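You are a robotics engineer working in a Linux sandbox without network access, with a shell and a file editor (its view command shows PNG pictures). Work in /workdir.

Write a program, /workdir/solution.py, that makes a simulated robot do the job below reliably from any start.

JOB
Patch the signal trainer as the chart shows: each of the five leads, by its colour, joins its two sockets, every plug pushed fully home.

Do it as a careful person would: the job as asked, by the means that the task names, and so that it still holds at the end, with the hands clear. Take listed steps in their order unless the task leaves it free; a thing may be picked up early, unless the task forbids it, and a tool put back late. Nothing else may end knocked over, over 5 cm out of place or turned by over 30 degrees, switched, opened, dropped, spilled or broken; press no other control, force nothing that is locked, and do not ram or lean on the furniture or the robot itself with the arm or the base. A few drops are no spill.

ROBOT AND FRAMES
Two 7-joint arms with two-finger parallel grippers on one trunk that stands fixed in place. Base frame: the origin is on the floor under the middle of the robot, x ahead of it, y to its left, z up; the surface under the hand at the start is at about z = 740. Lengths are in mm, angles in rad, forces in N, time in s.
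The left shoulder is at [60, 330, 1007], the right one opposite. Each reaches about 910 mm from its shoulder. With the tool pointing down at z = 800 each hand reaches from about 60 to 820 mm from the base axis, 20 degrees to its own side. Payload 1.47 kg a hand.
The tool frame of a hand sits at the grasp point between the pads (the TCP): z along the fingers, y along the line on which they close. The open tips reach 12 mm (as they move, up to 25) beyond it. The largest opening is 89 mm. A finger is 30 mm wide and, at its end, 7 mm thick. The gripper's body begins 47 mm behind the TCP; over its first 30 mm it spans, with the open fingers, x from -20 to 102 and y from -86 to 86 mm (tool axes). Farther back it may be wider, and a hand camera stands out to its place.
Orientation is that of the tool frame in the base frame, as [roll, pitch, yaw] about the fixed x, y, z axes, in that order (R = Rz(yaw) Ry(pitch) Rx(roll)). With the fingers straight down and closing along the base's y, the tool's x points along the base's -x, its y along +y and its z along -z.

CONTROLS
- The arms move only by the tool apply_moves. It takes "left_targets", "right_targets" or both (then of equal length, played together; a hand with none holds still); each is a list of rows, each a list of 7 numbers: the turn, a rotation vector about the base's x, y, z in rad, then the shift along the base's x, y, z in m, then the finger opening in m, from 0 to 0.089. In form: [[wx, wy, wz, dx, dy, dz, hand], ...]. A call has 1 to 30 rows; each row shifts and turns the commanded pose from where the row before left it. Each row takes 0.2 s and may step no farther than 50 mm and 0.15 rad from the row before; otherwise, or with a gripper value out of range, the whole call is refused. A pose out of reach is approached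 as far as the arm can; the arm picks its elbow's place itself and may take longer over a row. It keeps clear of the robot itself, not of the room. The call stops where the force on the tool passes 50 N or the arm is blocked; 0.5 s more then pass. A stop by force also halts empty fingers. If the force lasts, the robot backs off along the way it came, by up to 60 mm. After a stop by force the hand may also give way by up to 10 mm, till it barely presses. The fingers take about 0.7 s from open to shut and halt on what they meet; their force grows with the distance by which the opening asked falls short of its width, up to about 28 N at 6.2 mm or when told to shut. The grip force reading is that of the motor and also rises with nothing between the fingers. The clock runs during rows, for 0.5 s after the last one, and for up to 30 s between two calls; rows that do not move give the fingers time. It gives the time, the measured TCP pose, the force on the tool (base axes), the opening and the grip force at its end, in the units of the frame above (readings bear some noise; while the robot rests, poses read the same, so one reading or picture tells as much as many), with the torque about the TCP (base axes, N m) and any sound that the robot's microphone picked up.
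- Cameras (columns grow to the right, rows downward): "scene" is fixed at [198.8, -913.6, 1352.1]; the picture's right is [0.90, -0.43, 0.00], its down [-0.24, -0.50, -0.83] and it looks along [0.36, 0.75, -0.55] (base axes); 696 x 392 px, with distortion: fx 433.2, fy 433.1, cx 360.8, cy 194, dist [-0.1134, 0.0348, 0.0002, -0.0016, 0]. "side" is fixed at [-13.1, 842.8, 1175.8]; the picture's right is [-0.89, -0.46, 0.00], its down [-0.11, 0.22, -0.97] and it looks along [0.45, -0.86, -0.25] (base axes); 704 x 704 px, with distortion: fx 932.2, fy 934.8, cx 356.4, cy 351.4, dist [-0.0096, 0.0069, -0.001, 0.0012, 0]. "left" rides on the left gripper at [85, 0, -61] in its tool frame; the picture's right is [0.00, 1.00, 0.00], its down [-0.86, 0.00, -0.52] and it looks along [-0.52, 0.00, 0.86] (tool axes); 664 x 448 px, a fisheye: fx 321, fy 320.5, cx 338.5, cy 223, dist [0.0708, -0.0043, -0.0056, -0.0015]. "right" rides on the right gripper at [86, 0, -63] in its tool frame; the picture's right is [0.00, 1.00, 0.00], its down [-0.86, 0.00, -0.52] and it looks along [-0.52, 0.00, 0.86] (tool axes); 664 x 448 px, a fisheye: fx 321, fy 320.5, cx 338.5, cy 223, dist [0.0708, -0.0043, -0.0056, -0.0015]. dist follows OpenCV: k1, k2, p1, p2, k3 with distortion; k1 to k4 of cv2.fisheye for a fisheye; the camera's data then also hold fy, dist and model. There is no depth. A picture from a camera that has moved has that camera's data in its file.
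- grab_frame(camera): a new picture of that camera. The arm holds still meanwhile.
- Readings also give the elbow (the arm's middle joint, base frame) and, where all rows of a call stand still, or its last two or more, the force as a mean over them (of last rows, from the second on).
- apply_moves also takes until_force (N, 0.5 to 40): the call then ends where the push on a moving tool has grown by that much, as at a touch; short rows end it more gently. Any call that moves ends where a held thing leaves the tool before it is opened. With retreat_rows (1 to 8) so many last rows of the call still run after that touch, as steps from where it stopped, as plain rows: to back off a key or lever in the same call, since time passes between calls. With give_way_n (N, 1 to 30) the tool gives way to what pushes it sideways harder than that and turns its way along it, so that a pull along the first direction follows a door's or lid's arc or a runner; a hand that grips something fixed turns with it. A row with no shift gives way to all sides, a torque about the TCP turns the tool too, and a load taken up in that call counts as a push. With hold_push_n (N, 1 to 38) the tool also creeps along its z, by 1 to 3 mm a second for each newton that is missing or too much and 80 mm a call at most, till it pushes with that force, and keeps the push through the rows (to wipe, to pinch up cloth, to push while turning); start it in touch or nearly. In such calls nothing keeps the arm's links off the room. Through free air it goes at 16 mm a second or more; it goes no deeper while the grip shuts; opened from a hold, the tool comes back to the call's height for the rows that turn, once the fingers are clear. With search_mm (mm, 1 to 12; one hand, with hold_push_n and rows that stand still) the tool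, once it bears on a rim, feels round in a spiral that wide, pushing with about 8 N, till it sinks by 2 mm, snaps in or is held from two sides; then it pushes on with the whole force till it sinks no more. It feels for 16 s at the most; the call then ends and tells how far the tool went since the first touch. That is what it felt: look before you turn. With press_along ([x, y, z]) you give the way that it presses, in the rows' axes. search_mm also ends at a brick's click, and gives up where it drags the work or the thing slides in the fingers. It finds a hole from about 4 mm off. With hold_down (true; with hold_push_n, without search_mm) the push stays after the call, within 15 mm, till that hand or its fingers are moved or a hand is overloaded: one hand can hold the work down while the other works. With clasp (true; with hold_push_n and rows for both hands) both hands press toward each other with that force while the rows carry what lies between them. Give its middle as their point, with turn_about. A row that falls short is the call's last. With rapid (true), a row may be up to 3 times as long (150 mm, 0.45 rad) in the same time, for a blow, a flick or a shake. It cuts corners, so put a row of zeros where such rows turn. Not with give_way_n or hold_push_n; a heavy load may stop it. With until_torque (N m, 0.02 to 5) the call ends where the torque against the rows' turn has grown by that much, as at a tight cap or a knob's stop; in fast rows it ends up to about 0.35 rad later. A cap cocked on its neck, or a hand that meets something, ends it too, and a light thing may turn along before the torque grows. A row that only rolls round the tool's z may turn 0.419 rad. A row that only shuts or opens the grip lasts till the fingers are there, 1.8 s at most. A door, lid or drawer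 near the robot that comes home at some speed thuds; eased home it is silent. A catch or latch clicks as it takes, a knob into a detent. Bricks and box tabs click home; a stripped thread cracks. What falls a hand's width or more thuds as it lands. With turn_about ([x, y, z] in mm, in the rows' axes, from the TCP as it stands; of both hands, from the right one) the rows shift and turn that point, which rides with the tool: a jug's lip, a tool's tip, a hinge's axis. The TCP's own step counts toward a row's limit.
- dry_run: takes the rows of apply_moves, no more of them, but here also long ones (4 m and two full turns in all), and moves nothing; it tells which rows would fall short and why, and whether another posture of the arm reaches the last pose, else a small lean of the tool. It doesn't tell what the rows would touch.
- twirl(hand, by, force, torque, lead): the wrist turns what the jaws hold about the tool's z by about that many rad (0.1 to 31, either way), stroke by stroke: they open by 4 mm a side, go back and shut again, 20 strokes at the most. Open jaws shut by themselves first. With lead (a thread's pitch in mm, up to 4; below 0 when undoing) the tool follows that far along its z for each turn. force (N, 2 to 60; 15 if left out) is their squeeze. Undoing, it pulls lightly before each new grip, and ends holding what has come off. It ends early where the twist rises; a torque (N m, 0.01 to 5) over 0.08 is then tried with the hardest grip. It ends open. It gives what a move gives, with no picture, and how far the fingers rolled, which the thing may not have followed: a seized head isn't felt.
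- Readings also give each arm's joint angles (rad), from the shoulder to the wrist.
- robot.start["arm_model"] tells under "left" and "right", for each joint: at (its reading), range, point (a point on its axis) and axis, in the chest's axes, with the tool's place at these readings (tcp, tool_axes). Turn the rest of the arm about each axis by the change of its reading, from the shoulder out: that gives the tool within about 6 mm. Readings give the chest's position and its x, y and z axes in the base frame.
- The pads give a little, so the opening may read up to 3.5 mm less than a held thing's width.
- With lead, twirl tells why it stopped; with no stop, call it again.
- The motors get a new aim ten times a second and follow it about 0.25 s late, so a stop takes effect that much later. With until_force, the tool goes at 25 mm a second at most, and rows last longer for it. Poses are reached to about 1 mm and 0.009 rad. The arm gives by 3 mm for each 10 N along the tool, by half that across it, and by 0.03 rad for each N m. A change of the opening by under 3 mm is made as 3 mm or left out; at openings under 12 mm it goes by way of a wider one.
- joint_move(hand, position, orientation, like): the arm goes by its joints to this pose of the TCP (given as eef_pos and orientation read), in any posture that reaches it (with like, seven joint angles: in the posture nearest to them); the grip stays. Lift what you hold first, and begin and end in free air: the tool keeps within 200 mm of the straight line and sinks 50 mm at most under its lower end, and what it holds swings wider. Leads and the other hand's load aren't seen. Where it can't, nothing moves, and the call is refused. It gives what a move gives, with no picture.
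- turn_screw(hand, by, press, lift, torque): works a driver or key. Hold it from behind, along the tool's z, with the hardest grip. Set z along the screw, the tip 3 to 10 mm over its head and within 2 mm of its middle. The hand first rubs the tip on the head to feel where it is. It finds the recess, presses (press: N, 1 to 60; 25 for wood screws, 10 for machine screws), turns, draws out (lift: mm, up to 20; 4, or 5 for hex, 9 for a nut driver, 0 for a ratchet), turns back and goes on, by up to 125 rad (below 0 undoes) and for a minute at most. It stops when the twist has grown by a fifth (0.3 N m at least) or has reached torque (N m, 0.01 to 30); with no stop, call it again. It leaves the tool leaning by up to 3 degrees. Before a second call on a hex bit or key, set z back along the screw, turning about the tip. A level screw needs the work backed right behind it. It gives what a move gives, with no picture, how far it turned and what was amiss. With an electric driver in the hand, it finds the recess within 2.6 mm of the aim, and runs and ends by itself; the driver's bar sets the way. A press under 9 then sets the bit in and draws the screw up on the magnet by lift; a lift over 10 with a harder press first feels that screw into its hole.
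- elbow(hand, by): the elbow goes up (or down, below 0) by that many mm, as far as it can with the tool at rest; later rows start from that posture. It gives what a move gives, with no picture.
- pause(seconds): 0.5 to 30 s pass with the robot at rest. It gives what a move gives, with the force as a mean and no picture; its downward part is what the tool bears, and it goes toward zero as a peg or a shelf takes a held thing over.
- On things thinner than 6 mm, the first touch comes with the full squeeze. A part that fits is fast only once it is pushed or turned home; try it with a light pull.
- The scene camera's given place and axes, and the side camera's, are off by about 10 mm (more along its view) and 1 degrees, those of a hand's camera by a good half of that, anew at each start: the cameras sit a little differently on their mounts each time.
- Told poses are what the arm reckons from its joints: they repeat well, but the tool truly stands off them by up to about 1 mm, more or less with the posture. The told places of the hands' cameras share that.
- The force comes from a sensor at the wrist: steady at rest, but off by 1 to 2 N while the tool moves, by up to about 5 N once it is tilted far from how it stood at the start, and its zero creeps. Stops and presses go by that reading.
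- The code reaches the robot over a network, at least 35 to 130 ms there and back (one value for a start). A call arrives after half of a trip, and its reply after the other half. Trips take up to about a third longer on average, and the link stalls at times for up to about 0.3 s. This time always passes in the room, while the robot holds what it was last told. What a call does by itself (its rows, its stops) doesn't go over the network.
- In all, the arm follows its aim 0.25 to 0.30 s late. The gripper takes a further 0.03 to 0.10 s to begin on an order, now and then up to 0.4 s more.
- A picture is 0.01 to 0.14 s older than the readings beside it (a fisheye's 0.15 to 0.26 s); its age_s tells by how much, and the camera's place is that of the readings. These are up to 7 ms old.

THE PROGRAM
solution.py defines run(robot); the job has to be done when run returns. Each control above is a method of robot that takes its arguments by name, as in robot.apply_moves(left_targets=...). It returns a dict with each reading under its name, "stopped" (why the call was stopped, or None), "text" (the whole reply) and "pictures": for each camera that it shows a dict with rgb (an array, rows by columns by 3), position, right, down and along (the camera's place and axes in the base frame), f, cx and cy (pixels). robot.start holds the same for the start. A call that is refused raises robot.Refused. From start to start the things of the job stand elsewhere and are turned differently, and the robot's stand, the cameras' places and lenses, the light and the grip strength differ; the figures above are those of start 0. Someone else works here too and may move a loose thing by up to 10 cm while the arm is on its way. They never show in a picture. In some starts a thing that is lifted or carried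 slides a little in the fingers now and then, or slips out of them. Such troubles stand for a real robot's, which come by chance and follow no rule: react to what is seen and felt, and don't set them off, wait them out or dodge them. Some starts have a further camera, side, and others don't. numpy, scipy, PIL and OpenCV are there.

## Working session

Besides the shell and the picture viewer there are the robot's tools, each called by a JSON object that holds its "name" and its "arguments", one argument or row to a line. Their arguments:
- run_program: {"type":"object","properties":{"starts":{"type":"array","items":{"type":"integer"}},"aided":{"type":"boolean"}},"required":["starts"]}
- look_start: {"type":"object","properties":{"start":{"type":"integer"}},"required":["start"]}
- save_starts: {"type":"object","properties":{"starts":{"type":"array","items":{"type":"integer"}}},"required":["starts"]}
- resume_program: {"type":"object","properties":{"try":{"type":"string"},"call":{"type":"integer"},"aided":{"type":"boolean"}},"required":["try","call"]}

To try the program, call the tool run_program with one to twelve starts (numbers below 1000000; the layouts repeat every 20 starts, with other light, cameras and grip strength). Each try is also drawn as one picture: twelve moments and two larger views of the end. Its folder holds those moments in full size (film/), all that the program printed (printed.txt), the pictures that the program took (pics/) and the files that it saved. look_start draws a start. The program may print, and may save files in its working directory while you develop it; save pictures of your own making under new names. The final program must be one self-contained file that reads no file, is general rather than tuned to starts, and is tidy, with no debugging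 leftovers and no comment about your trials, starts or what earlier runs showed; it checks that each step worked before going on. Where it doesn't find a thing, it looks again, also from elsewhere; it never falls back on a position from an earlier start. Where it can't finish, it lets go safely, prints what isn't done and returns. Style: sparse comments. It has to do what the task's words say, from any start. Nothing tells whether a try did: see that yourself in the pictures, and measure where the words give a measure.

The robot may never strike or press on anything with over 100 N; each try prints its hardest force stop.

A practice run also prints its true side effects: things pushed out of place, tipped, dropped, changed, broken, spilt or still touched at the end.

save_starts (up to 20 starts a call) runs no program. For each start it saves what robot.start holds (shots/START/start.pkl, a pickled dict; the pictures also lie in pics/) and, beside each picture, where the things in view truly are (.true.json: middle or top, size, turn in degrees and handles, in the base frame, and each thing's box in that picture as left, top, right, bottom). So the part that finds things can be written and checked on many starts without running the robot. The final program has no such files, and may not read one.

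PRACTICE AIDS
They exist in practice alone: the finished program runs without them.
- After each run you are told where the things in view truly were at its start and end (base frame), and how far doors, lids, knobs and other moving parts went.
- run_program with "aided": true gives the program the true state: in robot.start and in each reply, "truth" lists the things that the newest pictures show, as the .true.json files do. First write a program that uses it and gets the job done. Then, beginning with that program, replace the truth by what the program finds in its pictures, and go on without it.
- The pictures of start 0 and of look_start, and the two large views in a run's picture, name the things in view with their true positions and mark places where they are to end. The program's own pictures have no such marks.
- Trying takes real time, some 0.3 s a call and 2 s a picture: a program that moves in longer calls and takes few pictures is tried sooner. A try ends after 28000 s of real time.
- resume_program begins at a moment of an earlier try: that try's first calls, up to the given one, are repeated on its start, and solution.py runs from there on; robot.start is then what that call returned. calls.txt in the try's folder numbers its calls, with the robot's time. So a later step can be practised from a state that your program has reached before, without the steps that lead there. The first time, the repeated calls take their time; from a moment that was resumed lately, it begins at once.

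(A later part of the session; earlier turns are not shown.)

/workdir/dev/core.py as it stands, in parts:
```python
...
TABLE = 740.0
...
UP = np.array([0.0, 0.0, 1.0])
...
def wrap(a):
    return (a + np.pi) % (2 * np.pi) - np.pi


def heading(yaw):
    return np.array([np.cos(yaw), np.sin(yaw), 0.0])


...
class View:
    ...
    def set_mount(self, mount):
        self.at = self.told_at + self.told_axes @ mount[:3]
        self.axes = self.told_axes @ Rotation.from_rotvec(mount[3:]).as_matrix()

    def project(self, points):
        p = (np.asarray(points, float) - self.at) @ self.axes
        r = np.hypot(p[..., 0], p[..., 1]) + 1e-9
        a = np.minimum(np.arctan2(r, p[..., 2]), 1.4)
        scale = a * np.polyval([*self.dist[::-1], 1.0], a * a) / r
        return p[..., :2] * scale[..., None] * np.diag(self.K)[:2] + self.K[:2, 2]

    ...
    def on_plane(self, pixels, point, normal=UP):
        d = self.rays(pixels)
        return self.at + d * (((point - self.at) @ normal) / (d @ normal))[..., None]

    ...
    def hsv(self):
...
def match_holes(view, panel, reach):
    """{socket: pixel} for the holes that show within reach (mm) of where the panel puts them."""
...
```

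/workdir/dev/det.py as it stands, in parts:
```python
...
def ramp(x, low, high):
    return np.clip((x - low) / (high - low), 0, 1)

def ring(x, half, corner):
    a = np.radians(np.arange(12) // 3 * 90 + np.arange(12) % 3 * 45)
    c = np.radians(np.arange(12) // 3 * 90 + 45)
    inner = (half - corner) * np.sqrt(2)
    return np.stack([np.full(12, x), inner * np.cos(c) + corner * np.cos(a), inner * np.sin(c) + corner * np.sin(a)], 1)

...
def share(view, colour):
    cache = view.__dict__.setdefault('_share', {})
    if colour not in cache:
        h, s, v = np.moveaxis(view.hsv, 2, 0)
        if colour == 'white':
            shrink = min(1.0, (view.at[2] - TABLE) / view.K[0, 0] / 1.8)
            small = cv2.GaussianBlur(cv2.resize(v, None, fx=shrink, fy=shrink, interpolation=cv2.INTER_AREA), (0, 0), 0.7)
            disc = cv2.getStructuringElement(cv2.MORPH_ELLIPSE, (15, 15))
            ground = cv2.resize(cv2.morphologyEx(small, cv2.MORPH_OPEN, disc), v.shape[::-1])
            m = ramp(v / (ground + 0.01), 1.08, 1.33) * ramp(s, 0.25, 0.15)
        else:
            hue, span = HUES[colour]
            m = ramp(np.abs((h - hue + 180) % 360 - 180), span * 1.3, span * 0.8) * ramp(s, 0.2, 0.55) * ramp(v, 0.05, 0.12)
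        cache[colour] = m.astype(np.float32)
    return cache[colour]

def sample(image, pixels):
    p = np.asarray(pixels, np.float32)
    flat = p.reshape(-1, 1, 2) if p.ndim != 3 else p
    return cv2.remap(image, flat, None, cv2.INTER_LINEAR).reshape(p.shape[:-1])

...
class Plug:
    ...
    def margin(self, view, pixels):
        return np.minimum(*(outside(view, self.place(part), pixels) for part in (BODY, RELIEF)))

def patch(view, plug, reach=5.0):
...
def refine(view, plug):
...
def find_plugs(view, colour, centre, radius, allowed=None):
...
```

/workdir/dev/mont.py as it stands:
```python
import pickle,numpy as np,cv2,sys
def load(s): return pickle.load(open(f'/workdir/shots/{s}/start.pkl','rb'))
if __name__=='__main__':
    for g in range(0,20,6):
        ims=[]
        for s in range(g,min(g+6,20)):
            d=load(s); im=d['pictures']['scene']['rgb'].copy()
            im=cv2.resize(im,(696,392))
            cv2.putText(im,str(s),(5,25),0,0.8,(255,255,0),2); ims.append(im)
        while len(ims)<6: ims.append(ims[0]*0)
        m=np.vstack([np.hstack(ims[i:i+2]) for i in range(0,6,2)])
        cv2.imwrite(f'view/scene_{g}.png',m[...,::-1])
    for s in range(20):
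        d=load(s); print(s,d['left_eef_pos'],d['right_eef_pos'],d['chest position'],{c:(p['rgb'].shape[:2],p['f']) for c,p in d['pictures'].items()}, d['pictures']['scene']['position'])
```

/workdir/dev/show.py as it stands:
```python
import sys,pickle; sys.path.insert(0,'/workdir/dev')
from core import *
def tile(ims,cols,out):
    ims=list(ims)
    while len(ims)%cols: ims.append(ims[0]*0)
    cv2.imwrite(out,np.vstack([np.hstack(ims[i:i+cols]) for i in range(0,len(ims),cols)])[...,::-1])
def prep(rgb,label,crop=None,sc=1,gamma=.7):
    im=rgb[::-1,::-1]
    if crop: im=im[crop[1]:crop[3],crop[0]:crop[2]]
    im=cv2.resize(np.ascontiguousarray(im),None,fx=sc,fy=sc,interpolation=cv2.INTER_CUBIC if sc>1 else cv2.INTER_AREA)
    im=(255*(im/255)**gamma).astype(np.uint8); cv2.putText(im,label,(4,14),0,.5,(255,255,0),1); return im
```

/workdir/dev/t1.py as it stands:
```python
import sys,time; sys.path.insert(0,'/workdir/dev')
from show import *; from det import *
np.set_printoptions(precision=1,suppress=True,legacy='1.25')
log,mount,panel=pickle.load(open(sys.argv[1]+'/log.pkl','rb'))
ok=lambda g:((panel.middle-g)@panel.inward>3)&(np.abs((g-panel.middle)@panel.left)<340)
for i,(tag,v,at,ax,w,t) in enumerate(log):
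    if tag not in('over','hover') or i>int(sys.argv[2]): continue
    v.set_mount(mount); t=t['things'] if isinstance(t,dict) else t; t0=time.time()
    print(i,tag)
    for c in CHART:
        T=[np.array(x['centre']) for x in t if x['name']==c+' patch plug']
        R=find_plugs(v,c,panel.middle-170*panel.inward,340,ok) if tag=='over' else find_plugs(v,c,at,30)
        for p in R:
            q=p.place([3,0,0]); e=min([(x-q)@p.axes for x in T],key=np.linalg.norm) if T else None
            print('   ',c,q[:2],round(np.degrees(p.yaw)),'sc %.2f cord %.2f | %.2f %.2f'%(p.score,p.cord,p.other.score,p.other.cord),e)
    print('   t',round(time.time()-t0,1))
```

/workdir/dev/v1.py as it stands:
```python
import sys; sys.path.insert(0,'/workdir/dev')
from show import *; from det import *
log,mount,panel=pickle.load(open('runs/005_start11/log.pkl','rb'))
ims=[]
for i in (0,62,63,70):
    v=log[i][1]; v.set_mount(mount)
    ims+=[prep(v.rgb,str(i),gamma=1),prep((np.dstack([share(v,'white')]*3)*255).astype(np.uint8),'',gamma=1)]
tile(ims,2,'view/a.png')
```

View /workdir/view/a.png

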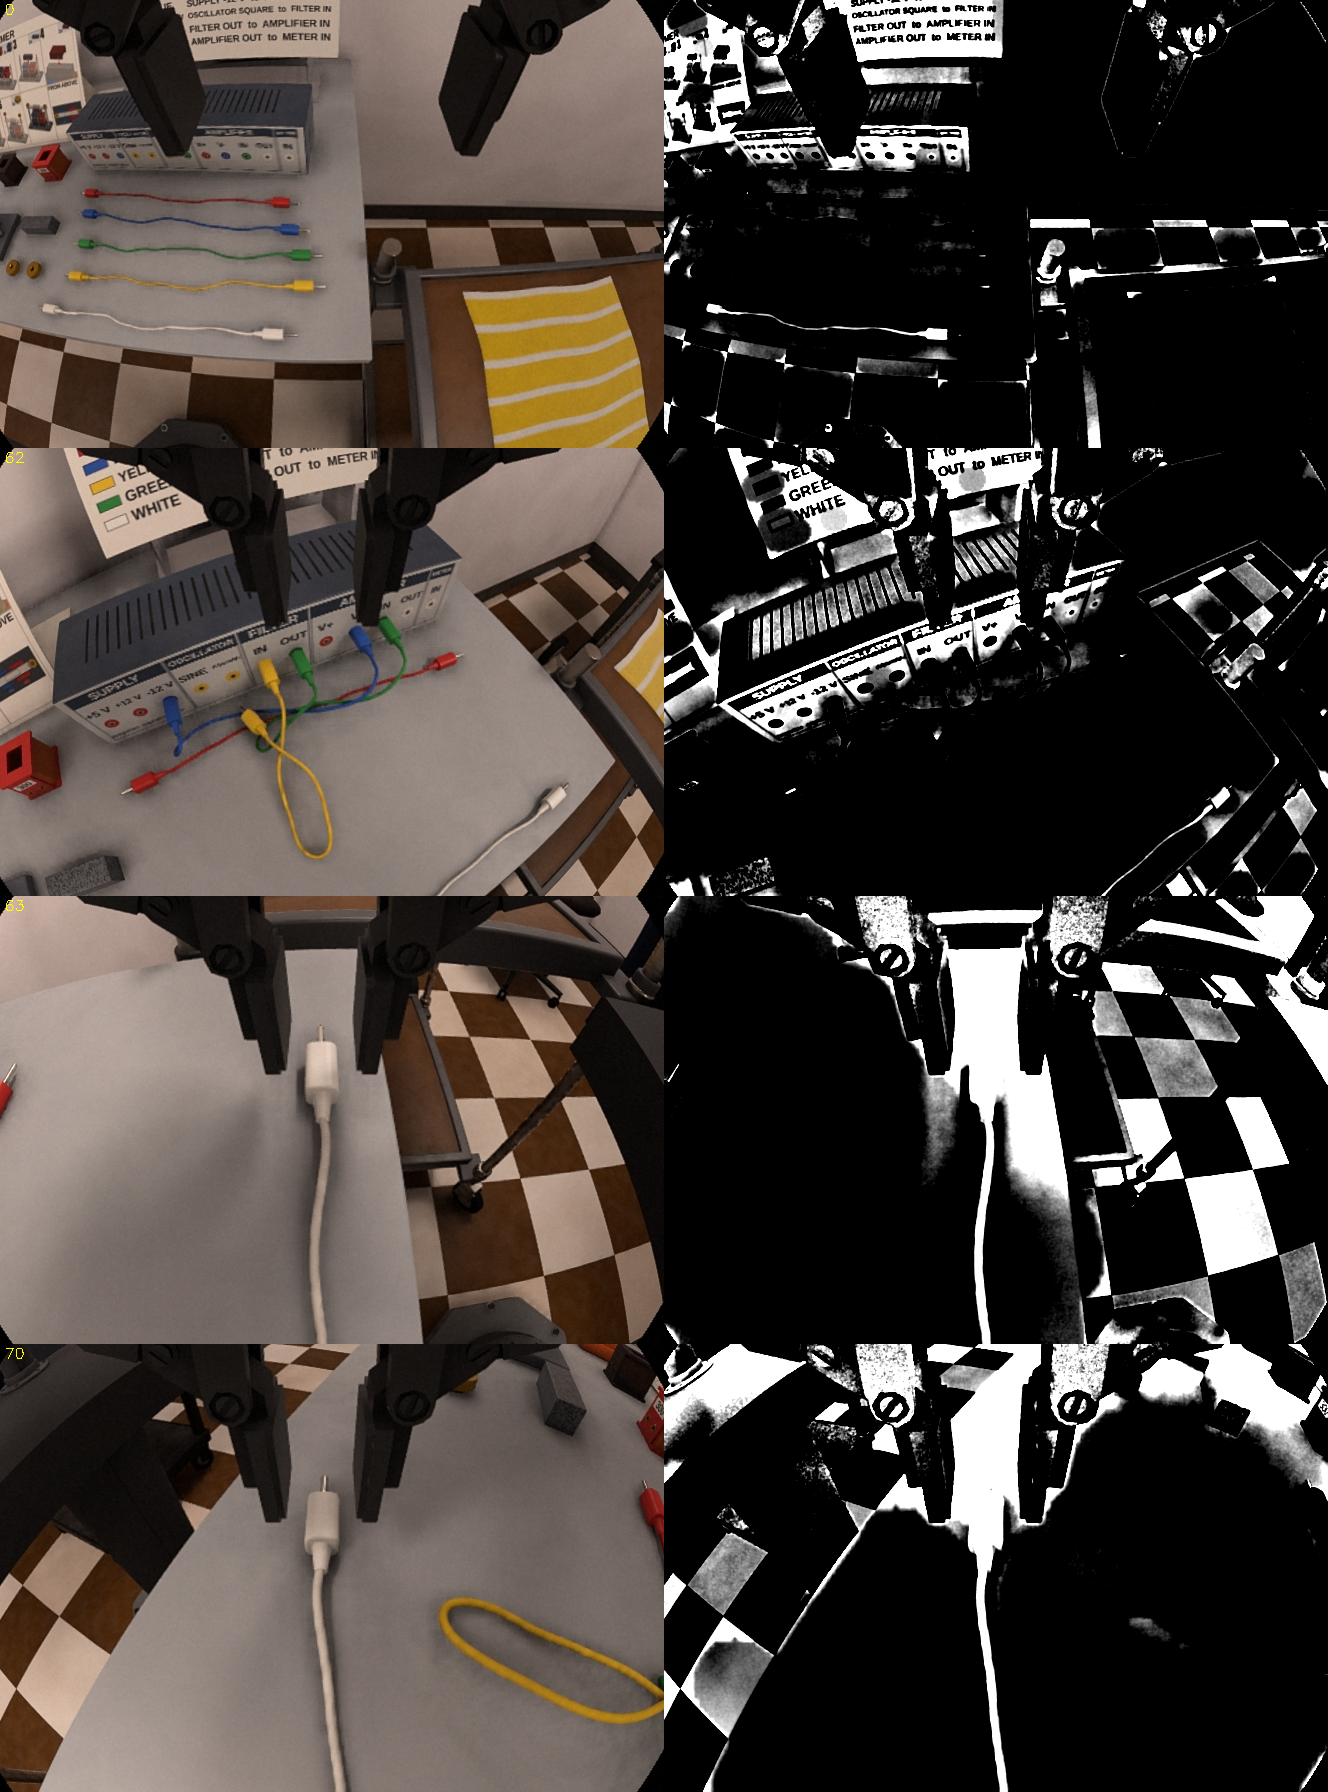

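```bash
cd /workdir; python3 - <<'E'
s=open('dev/det.py').read()
a=s.index("            shrink = min"); b=s.index("            m = ramp(v / (ground")
s=s[:a]+"""            level = np.median(v[(s < 0.12) & (v > 0.2)])
            plain = np.where((s < 0.2) & (v > 0.7 * level), v, level) / level * 100
            shrink = min(1.0, (view.at[2] - TABLE) / view.K[0, 0] / 2.0)
            small = cv2.resize(plain.clip(0, 255).astype(np.uint8), None, fx=shrink, fy=shrink, interpolation=cv2.INTER_AREA)
            ground = cv2.resize(cv2.medianBlur(small, 25), v.shape[::-1]) * (level / 100)
"""+s[b:]
s=s.replace("ramp(v / (ground + 0.01), 1.08, 1.33)","ramp(v / ground, 1.06, 1.3)")
open('dev/det.py','w').write(s)
E
python3 dev/v1.py; python3 dev/t1.py runs/005_start11 80 | grep -E "white|over|hover" | tail -32; ls runs/004_start0
```

```text
41 over
    white [ 398.7 -379.2] -95 sc 0.63 cord 0.37 | 0.59 0.05 [-2.3  1.1  0. ]
    white [ 318.1 -350.3] -131 sc 0.35 cord 0.00 | 0.33 0.00 [-33.9  79.2   0. ]
    white [ 315.7 -466.2] -20 sc 0.22 cord 0.32 | 0.24 0.00 [ 48.5 112.7   0. ]
42 hover
48 over
    white [ 398.5 -379. ] -94 sc 0.63 cord 0.38 | 0.58 0.08 [-2.1  1.3  0. ]
    white [ 318.  -350.6] -131 sc 0.37 cord 0.01 | 0.35 0.00 [-33.9  79.2   0. ]
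    white [ 315.  -464.8] -15 sc 0.29 cord 0.33 | 0.26 0.00 [ 58.8 107.1   0. ]
    white [ 242.6 -437.9] -57 sc 0.27 cord 0.08 | 0.25 0.00 [ 34.7 165.2   0. ]
49 hover
55 over
    white [ 398.6 -379. ] -95 sc 0.63 cord 0.40 | 0.58 0.09 [-2.1  1.2  0. ]
    white [ 322.7 -344.9] 44 sc 0.36 cord 0.00 | 0.36 0.00 [ 33.9 -76.5   0. ]
    white [ 242.2 -439.3] -51 sc 0.29 cord 0.08 | 0.28 0.00 [ 49.9 162.2   0. ]
    white [ 315.2 -465.5] -16 sc 0.25 cord 0.35 | 0.25 0.00 [ 56.7 108.7   0. ]
    white [ 311.6 -478.5] 29 sc 0.13 cord 0.13 | 0.13 0.00 [126.8  45.1   0. ]
56 hover
62 over
    white [ 398.8 -378.9] -95 sc 0.63 cord 0.40 | 0.57 0.06 [-1.9  1.   0. ]
    white [ 320.5 -346.8] 42 sc 0.33 cord 0.02 | 0.33 0.00 [ 38.5 -75.8   0. ]
    white [ 314.8 -463. ] 1 sc 0.28 cord 0.26 | 0.26 0.00 [86.7 84.5  0. ]
63 hover
    white [ 400.2 -382.2] 86 sc 0.64 cord 0.32 | 0.61 0.07 [5.1 0.6 0. ]
69 over
    white [ 320.2 -347.5] 40 sc 0.32 cord 0.03 | 0.32 0.00 [233.6 111.9   0. ]
    white [ 315.  -463.6] -2 sc 0.29 cord 0.30 | 0.24 0.00 [334.5  91.5  39. ]
    white [ 243.3 -438.9] -55 sc 0.27 cord 0.13 | 0.26 0.00 [-160.9  339.3    0. ]
70 hover
    white [ 427.5 -111.2] 111 sc 0.78 cord 0.96 | 0.74 0.16 [-1.  -0.2  0. ]
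76 over
    white [271.4  77.5] -96 sc 0.70 cord 0.50 | 0.75 0.00 [384.4 420.9  39. ]
calls.txt
film
film.png
log.pkl
pics
printed.txt
solution.py
```

View /workdir/view/a.png

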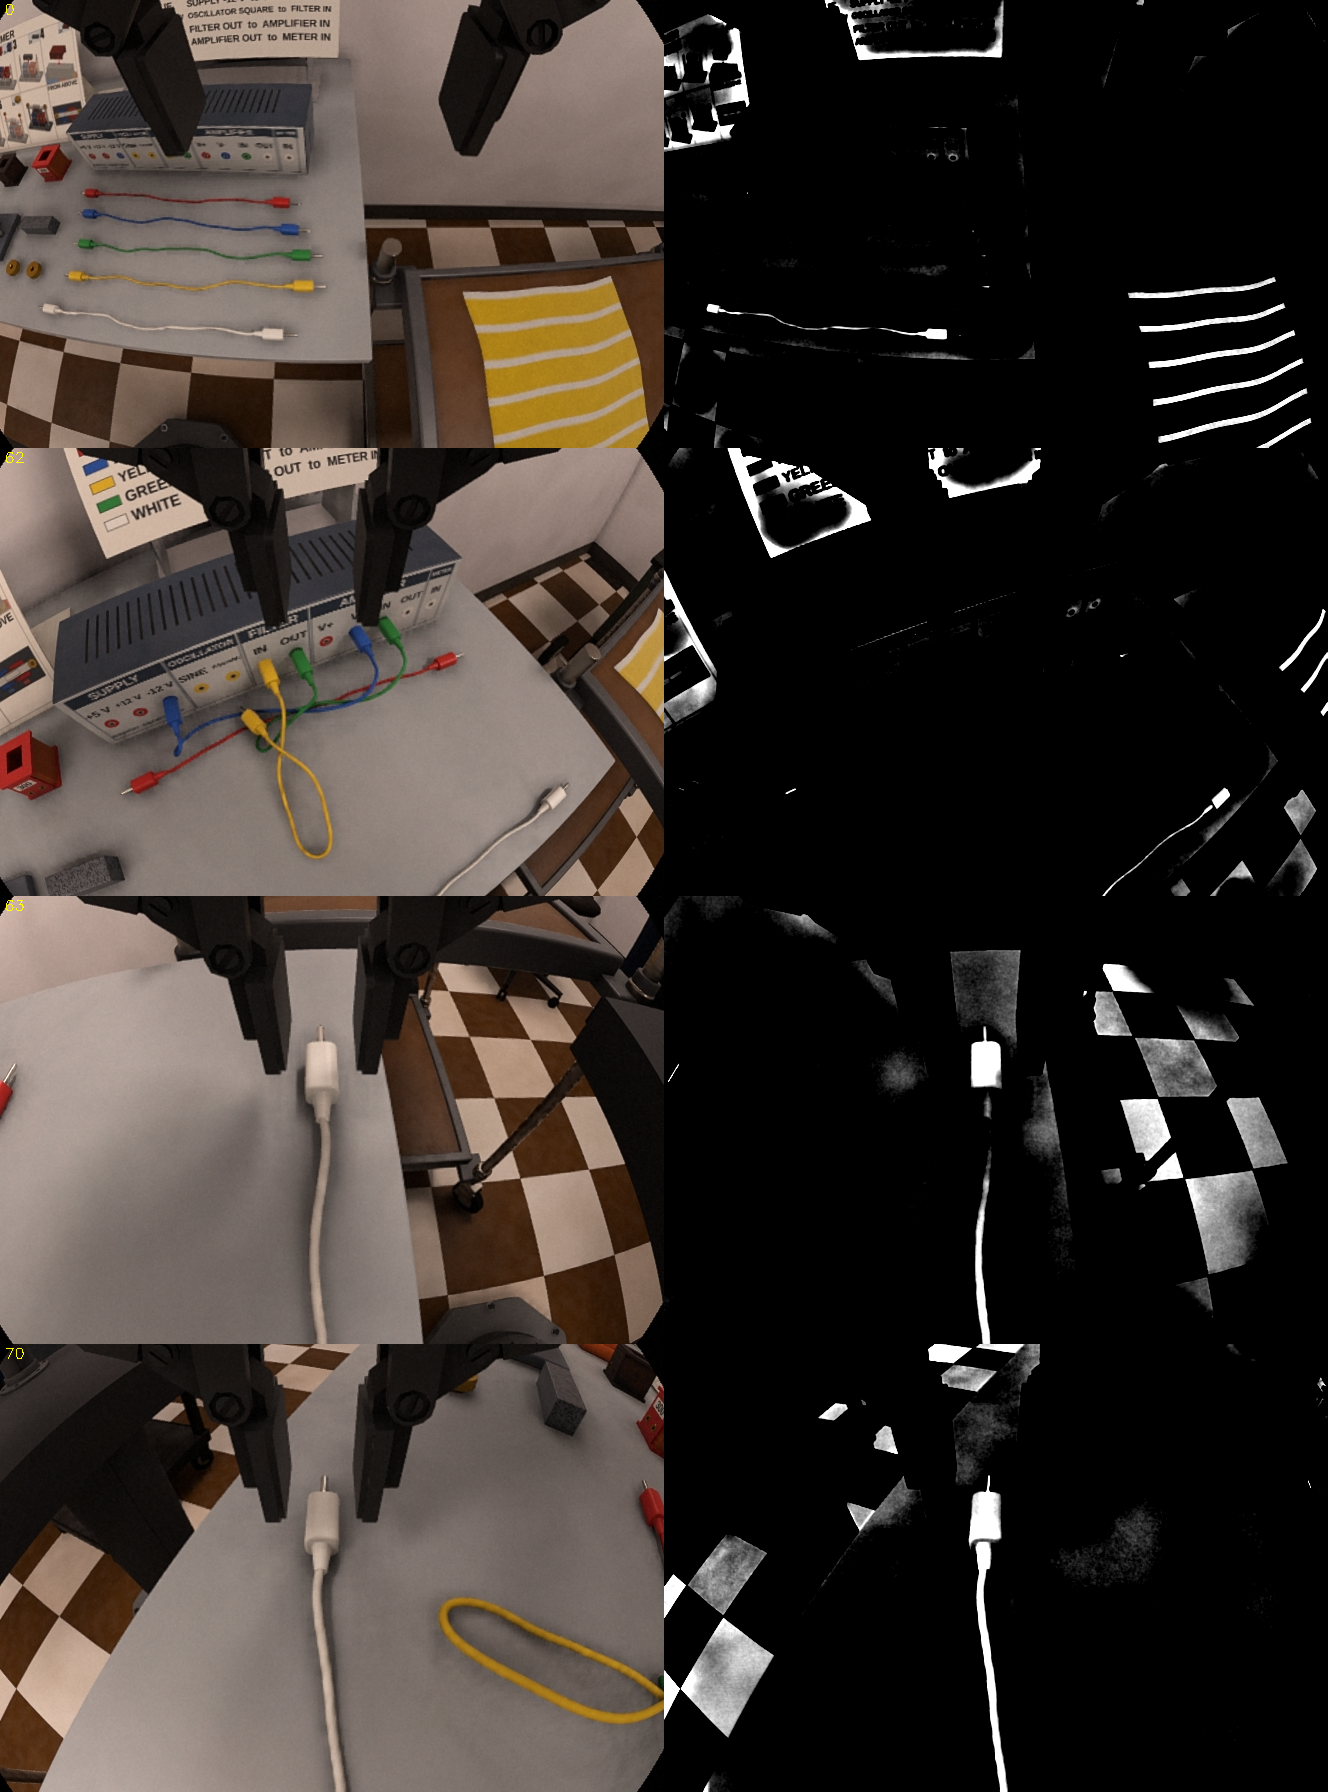

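```bash
cd /workdir; cat > dev/v1.py <<'E'
import sys; sys.path.insert(0,'/workdir/dev')
from show import *; from det import *
from mont import load
log,mount,panel=pickle.load(open('runs/005_start11/log.pkl','rb'))
ims=[]
V=[log[i][1] for i in (62,63,76)]+[View(load(s)['pictures']['right']) for s in (1,5,8)]
for v in V:
    im=cv2.GaussianBlur(v.rgb.astype(np.float32),(0,0),1.0)+1
    w=np.log(im[...,0]/im[...,2]); g=(v.hsv[...,1]<.1)&(v.hsv[...,2]>.3); w-=np.median(w[g])
    ims+=[prep((np.dstack([ramp(w,-.1,.15)]*3)*255).astype(np.uint8),'',gamma=1)]
tile(ims,2,'view/a.png')
E
python3 dev/v1.py
```

```text
(no output)
```

View /workdir/view/a.png

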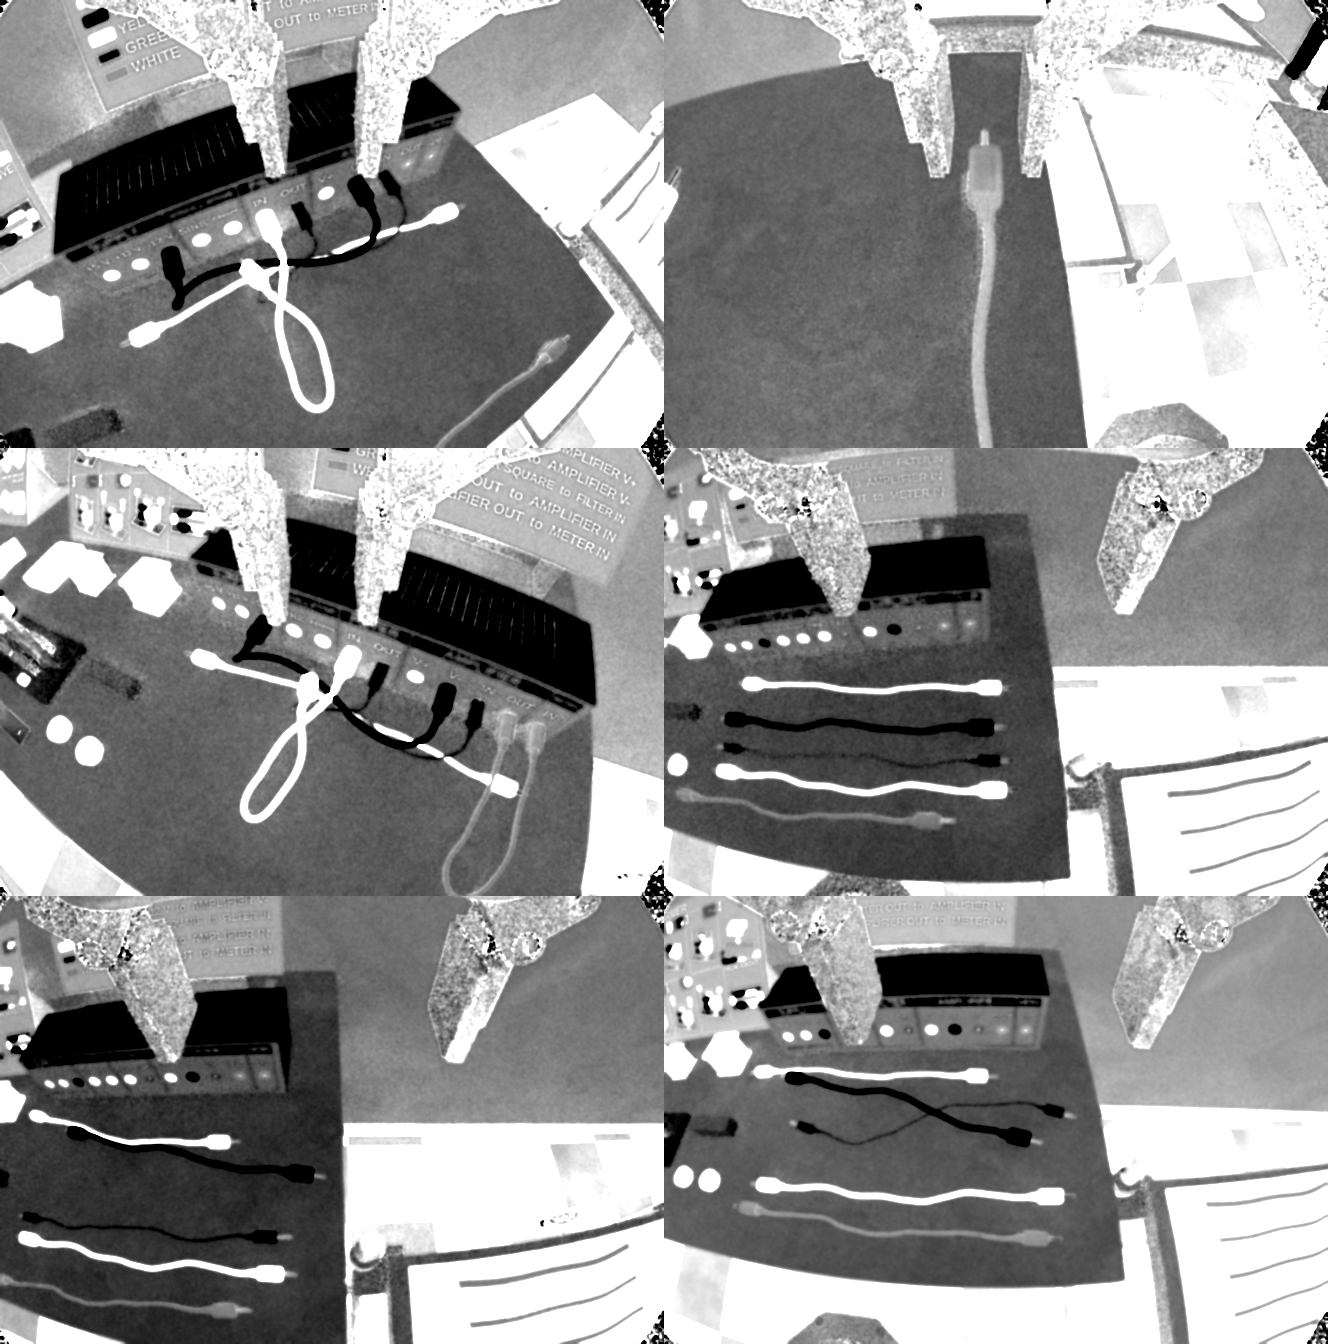

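```bash
cd /workdir; cat > dev/t2.py <<'E'
import sys,time; sys.path.insert(0,'/workdir/dev')
from show import *; import det; from det import *
np.set_printoptions(precision=2,suppress=True,legacy='1.25')
log,mount,panel=pickle.load(open('runs/005_start11/log.pkl','rb'))
# fit the model's sizes on hover and overview pictures
data=[]
for i,(tag,v,at,ax,w,t) in enumerate(log):
    if tag not in('hover','over') or i>50: continue
    v.set_mount(mount); t=t['things'] if isinstance(t,dict) else t
    for c in ('red','blue','yellow','green'):
        for x in t:
            if x['name']==c+' patch plug' and x['centre'][2]==747 and (tag=='over' and i in(6,13) or np.linalg.norm((x['centre']-at)[:2])<(70 if tag=='hover' else 0)):
                R=find_plugs(v,c,np.array(x['centre']),20)
                if R and R[0].score>.8: data.append((v,R[0],patch(v,R[0])[0],np.array(x['centre']),tag))
print(len(data))
def mis(x):
    L,hw,hh,cr,r1,r2,rl=x[:7]-10; out=[]
    det.BODY=np.vstack([ring(L,hw,cr),ring(-L,hw,cr)])*[1,1,hh/hw]; det.RELIEF=np.vstack([ring(-L,r1,r1),ring(-L-rl,r2,r2)])
    for j,(v,p,px,_,_) in enumerate(data):
        a=x[7+3*j:10+3*j]-10; q=Plug(p.colour,p.at+[a[0],a[1],0],p.yaw+a[2]/20)
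        out.append(.5-.5*np.tanh(q.margin(v,px))-share(v,p.colour)[px[:,1],px[:,0]])
    return np.concatenate(out)
f=least_squares(mis,np.r_[14,7,7,3,4,2.8,12,np.zeros(3*len(data))]+10,diff_step=.005,max_nfev=10)
print(f.x[:7]-10)
for j,(v,p,px,T,tag) in enumerate(data):
    a=f.x[7+3*j:10+3*j]-10; print(tag,p.colour,(T-p.at-[a[0],a[1],0])@p.axes,round(np.degrees(p.yaw+a[2]/20),1))
E
python3 dev/t2.py; python3 - <<'E'
import sys; sys.path.insert(0,'/workdir/dev')
from mont import load
for s in range(20):
    d=load(s); print(s,d['left_eef_pos'],d['right_eef_pos'],d['chest position'],[round(x,1) for x in d['right_joint angles']],round(d['left_joint angles'][6],1))
print(d.keys()); print(d['arm_model']['right'])
E
```

```text
24
[12.39  6.95  7.44  3.51  4.9   2.16 14.95]
over red [4.98 0.06 0.  ] 85.7
over red [ 1.7 -0.5  0. ] -94.1
over blue [4.25 0.62 0.  ] 85.3
over blue [ 2.22 -0.69  0.  ] -95.0
over yellow [4.38 0.09 0.  ] 90.1
over green [ 5.01 -0.12  0.  ] 88.3
hover red [ 2.03 -0.24  0.  ] -94.8
hover blue [1.74 0.15 0.  ] -96.2
over red [ 4.26 -0.37  0.  ] 85.9
over red [ 2.38 -0.19  0.  ] -94.5
over blue [3.42 0.4  0.  ] 85.4
over blue [ 2.54 -0.46  0.  ] -95.0
over yellow [ 3.17 -0.72  0.  ] -90.4
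over green [ 4.2  -0.25  0.  ] 88.4
hover red [ 2.09 -0.45  0.  ] -94.7
hover blue [ 2.22 -0.47  0.  ] -96.1
hover red [ 2.34 -0.23  0.  ] -94.3
hover blue [ 2.46 -0.64  0.  ] -95.5
hover blue [4.35 0.77 0.  ] 56.5
hover green [ 4.57 -0.39  0.  ] 89.1
hover yellow [ 3.28 -0.43  0.  ] -89.9
hover yellow [ 4.42 -0.23  0.  ] 90.8
hover green [4.1  0.01 0.  ] 70.0
hover yellow [ 3.25 -0.47  0.  ] -90.0
0 [462.4, -15.1, 1098.0] [421.9, -482.3, 1083.1] [-0.1, -0.1, 1007.0] [-1.1, -0.4, 0.6, 2.0, 0.2, 1.4, 2.5] -2.4
1 [387.4, -57.0, 1110.5] [390.4, -408.6, 1054.1] [-0.1, -0.0, 1006.9] [-1.1, -0.6, 0.6, 2.2, 0.3, 1.4, 2.6] -2.3
2 [318.8, 28.8, 1141.0] [350.9, -301.9, 1096.6] [-0.1, 0.0, 1007.0] [1.3, -0.9, -0.7, 2.2, -0.5, 1.8, -2.4] -2.3
3 [390.2, -32.1, 1089.7] [429.9, -392.9, 1092.6] [-0.0, 0.1, 1007.0] [-1.1, -0.5, 0.7, 2.0, 0.3, 1.5, 2.7] -2.3
4 [462.2, -18.0, 1062.8] [324.0, -465.9, 1140.9] [0.0, 0.0, 1007.0] [-1.1, -0.6, 0.4, 2.0, 0.2, 1.7, 2.4] -2.4
5 [462.6, 19.0, 1115.9] [433.9, -471.4, 1060.2] [-0.1, 0.1, 1006.9] [-1.1, -0.3, 0.6, 2.0, 0.2, 1.4, 2.6] -2.5
6 [389.1, -45.1, 1088.4] [381.4, -515.1, 1079.1] [0.0, -0.1, 1006.9] [-1.1, -0.4, 0.5, 2.1, 0.2, 1.4, 2.4] -2.3
7 [462.7, -9.8, 1092.3] [350.4, -502.7, 1061.1] [0.0, 0.1, 1007.0] [-1.0, -0.5, 0.4, 2.2, 0.2, 1.4, 2.4] -2.4
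8 [462.4, -22.2, 1090.6] [395.2, -443.7, 1049.7] [0.0, 0.0, 1006.9] [-1.1, -0.5, 0.6, 2.2, 0.3, 1.4, 2.5] -2.4
9 [391.5, -18.7, 1135.8] [403.8, -462.2, 1055.6] [0.1, 0.1, 1006.7] [-1.1, -0.5, 0.6, 2.2, 0.3, 1.4, 2.5] -2.3
10 [384.7, -72.9, 1115.0] [385.7, -511.7, 1079.5] [-0.2, 0.2, 1007.0] [-1.1, -0.4, 0.5, 2.1, 0.2, 1.4, 2.5] -2.2
11 [462.6, 2.1, 1043.1] [402.5, -441.3, 1093.5] [-0.1, 0.1, 1006.9] [-1.1, -0.5, 0.6, 2.1, 0.3, 1.5, 2.6] -2.4
12 [316.8, -47.2, 1141.2] [447.6, -469.2, 1123.3] [0.3, -0.1, 1006.9] [-1.2, -0.3, 0.7, 1.8, 0.2, 1.6, 2.6] -2.2
13 [319.2, -27.1, 1141.4] [410.3, -491.7, 1081.6] [-0.0, 0.3, 1006.9] [-1.2, -0.4, 0.6, 2.0, 0.2, 1.4, 2.5] -2.2
14 [387.4, -55.9, 1109.1] [397.1, -412.1, 1082.7] [0.0, 0.2, 1006.9] [-1.1, -0.6, 0.6, 2.1, 0.3, 1.5, 2.6] -2.3
15 [457.9, -66.8, 1033.5] [359.1, -501.9, 1126.3] [0.1, 0.1, 1007.2] [-1.1, -0.5, 0.4, 2.0, 0.2, 1.6, 2.4] -2.3
16 [387.1, -62.9, 1085.3] [396.8, -416.9, 1076.3] [0.0, -0.1, 1007.1] [-1.1, -0.6, 0.6, 2.1, 0.3, 1.5, 2.6] -2.3
17 [461.9, -24.7, 1057.1] [366.1, -525.9, 1114.3] [-0.0, -0.0, 1007.0] [-1.0, -0.4, 0.4, 2.0, 0.1, 1.5, 2.4] -2.4
18 [391.2, -17.4, 1106.4] [439.3, -469.1, 1094.2] [0.2, -0.1, 1006.8] [-1.2, -0.4, 0.7, 1.9, 0.2, 1.5, 2.6] -2.3
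19 [386.2, -63.3, 1066.9] [410.4, -406.4, 1102.0] [0.0, 0.1, 1007.0] [-1.2, -0.6, 0.7, 2.0, 0.4, 1.6, 2.6] -2.3
dict_keys(['stopped', 'text', 'time_s', 'left_eef_pos', 'left_orientation', 'left_wrist_force', 'left_ft_torque', 'left_grip_width', 'left_grasp_force', 'left_joint angles', 'left_elbow', 'right_eef_pos', 'right_orientation', 'right_wrist_force', 'right_ft_torque', 'right_grip_width', 'right_grasp_force', 'right_joint angles', 'right_elbow', 'chest position', 'chest axes', 'pictures', 'arm_model'])
{'at': [-1.22574, -0.58661, 0.71977, 2.02196, 0.36949, 1.58354, 2.55289], 'range': [[-3.05433, 3.05433], [-2.02458, 2.05949], [-3.05433, 3.05433], [-0.05236, 3.15905], [-3.05433, 3.05433], [-1.65806, 3.10669], [-3.05433, 3.05433]], 'point': [[60.0, -330.0, 0.0], [60.0, -330.0, 0.0], [5.1, -177.4, 244.0], [48.8, -196.6, 265.9], [348.3, -363.4, 341.9], [348.3, -363.4, 341.9], [411.1, -406.0, 244.9]], 'axis': [[0.0, 0.0, 1.0], [0.941, 0.3383, 0.0], [-0.1872, 0.5209, 0.8328], [0.522, 0.771, -0.3649], [0.8305, -0.5569, 0.0115], [0.5569, 0.8305, -0.004], [-0.0032, -0.0026, -1.0]], 'slides': [False, False, False, False, False, False, False], 'tcp': [410.7, -406.4, 95.1], 'tool_axes': [[-1.0, 0.0021, 0.0032], [0.0021, 1.0, -0.0026], [-0.0032, -0.0026, -1.0]]}
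```

```bash
cd /workdir; cat > dev/v1.py <<'E'
import sys; sys.path.insert(0,'/workdir/dev')
from show import *; from det import *
np.set_printoptions(precision=2,suppress=True,legacy='1.25')
log,mount,panel=pickle.load(open('runs/005_start11/log.pkl','rb'))
for i,(tag,v,at,ax,w,t) in enumerate(log):
    v.set_mount(mount)
    if tag=='gripped' and w>10:
        c=['red','blue','green','yellow','white'][(i-6)//14]
        yaw=np.arctan2(-ax[1,0],-ax[0,0]); p=refine(v,Plug(c,(at+6*heading(yaw))*[1,1,0]+747*UP,yaw))
        # finger gap centre near the tips
        ys=np.linspace(-20,20,401); P=at+np.stack([ys*0+15,ys,ys*0+22],1)@ax.T; g=sample(v.hsv[...,2],v.project(P))
        print(i,c,(p.at-at)@ax,round(np.degrees(wrap(p.yaw-yaw)),1),round(p.score,2),w)
    if tag in('hover',):
        ys=np.linspace(-28,28,561); P=at+np.stack([ys*0+15,ys,ys*0+21],1)@ax.T; g=sample(v.hsv[...,2],v.project(P))
        d=ys[g<.25]; print('   fingers',d[d<0].min().round(1),d[d<0].max().round(1),d[d>0].min().round(1),d[d>0].max().round(1))
    if tag=='front' and w>10:
        s=match_holes(v,panel,3); print('   holes',{k:((v.on_plane(px,panel.middle,panel.inward)-panel.sockets[k])@np.stack([panel.left,UP],1)).round(1).tolist() for k,px in s.items()})
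E
python3 dev/v1.py
```

```text
   fingers -28.0 -11.7 11.9 19.3
   fingers -28.0 -11.7 12.0 19.4
   fingers -28.0 -11.5 11.9 19.4
22 blue [-6.08  0.87 19.4 ] 0.9 0.72 14.5
   holes {3: [1.0, -0.5], 4: [0.7, -0.4], 5: [0.8, -0.4], 6: [0.7, -0.4], 8: [0.3, -0.2], 9: [-1.5, 2.5], 10: [0.1, -0.3], 11: [0.0, -0.4]}
   fingers -19.0 -6.1 12.2 20.1
29 blue [-4.23  0.11 19.99] -0.0 0.89 14.5
   holes {0: [0.9, -0.6], 2: [0.7, -0.4], 3: [-0.0, -1.0], 4: [0.3, -0.3], 5: [0.2, -0.4], 6: [0.0, -0.5], 7: [-0.2, -0.4]}
   fingers -27.7 -11.9 5.4 19.5
36 green [-4.84  0.9  19.61] 1.4 0.68 14.5
   holes {4: [1.1, -0.3], 5: [0.8, -0.1], 6: [0.6, -0.4], 7: [0.7, -0.3], 9: [0.3, -0.2], 10: [-0.4, -0.9], 11: [-0.0, -0.3]}
   fingers -19.3 -4.9 11.9 19.6
43 green [-4.16  0.06 19.49] -0.6 0.83 14.5
   holes {1: [1.3, -0.6], 3: [1.0, -0.7], 4: [0.9, -0.6], 6: [0.6, -0.6], 7: [0.0, -0.9], 10: [-0.1, -0.4], 11: [-0.2, -0.7]}
   fingers -18.9 -11.9 12.3 19.6
50 yellow [-5.89  1.55 19.61] 4.1 0.72 14.5
   holes {0: [1.6, -0.7], 1: [1.2, -0.5], 3: [0.9, -0.7], 5: [0.7, -0.4], 7: [0.4, -0.6], 10: [-0.1, -0.5], 11: [-0.1, -0.3]}
   fingers -19.2 -6.2 12.1 19.9
57 yellow [-4.37  0.76 19.8 ] 1.6 0.75 14.5
   holes {0: [1.2, -0.5], 1: [1.2, -0.7], 3: [2.2, 1.0], 4: [1.0, -0.6], 7: [0.7, -0.6], 10: [0.4, -0.5]}
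   fingers -28.0 -11.7 12.6 19.8
64 white [-34.34   1.4   19.46] 2.8 0.37 14.5
   holes {7: [1.4, -0.4], 11: [0.5, 0.0]}
   fingers -19.0 -11.5 12.3 19.8
71 white [-10.72  -0.32  19.68] -2.9 0.15 14.5
   holes {7: [0.5, -0.1], 10: [0.3, -0.0]}
```

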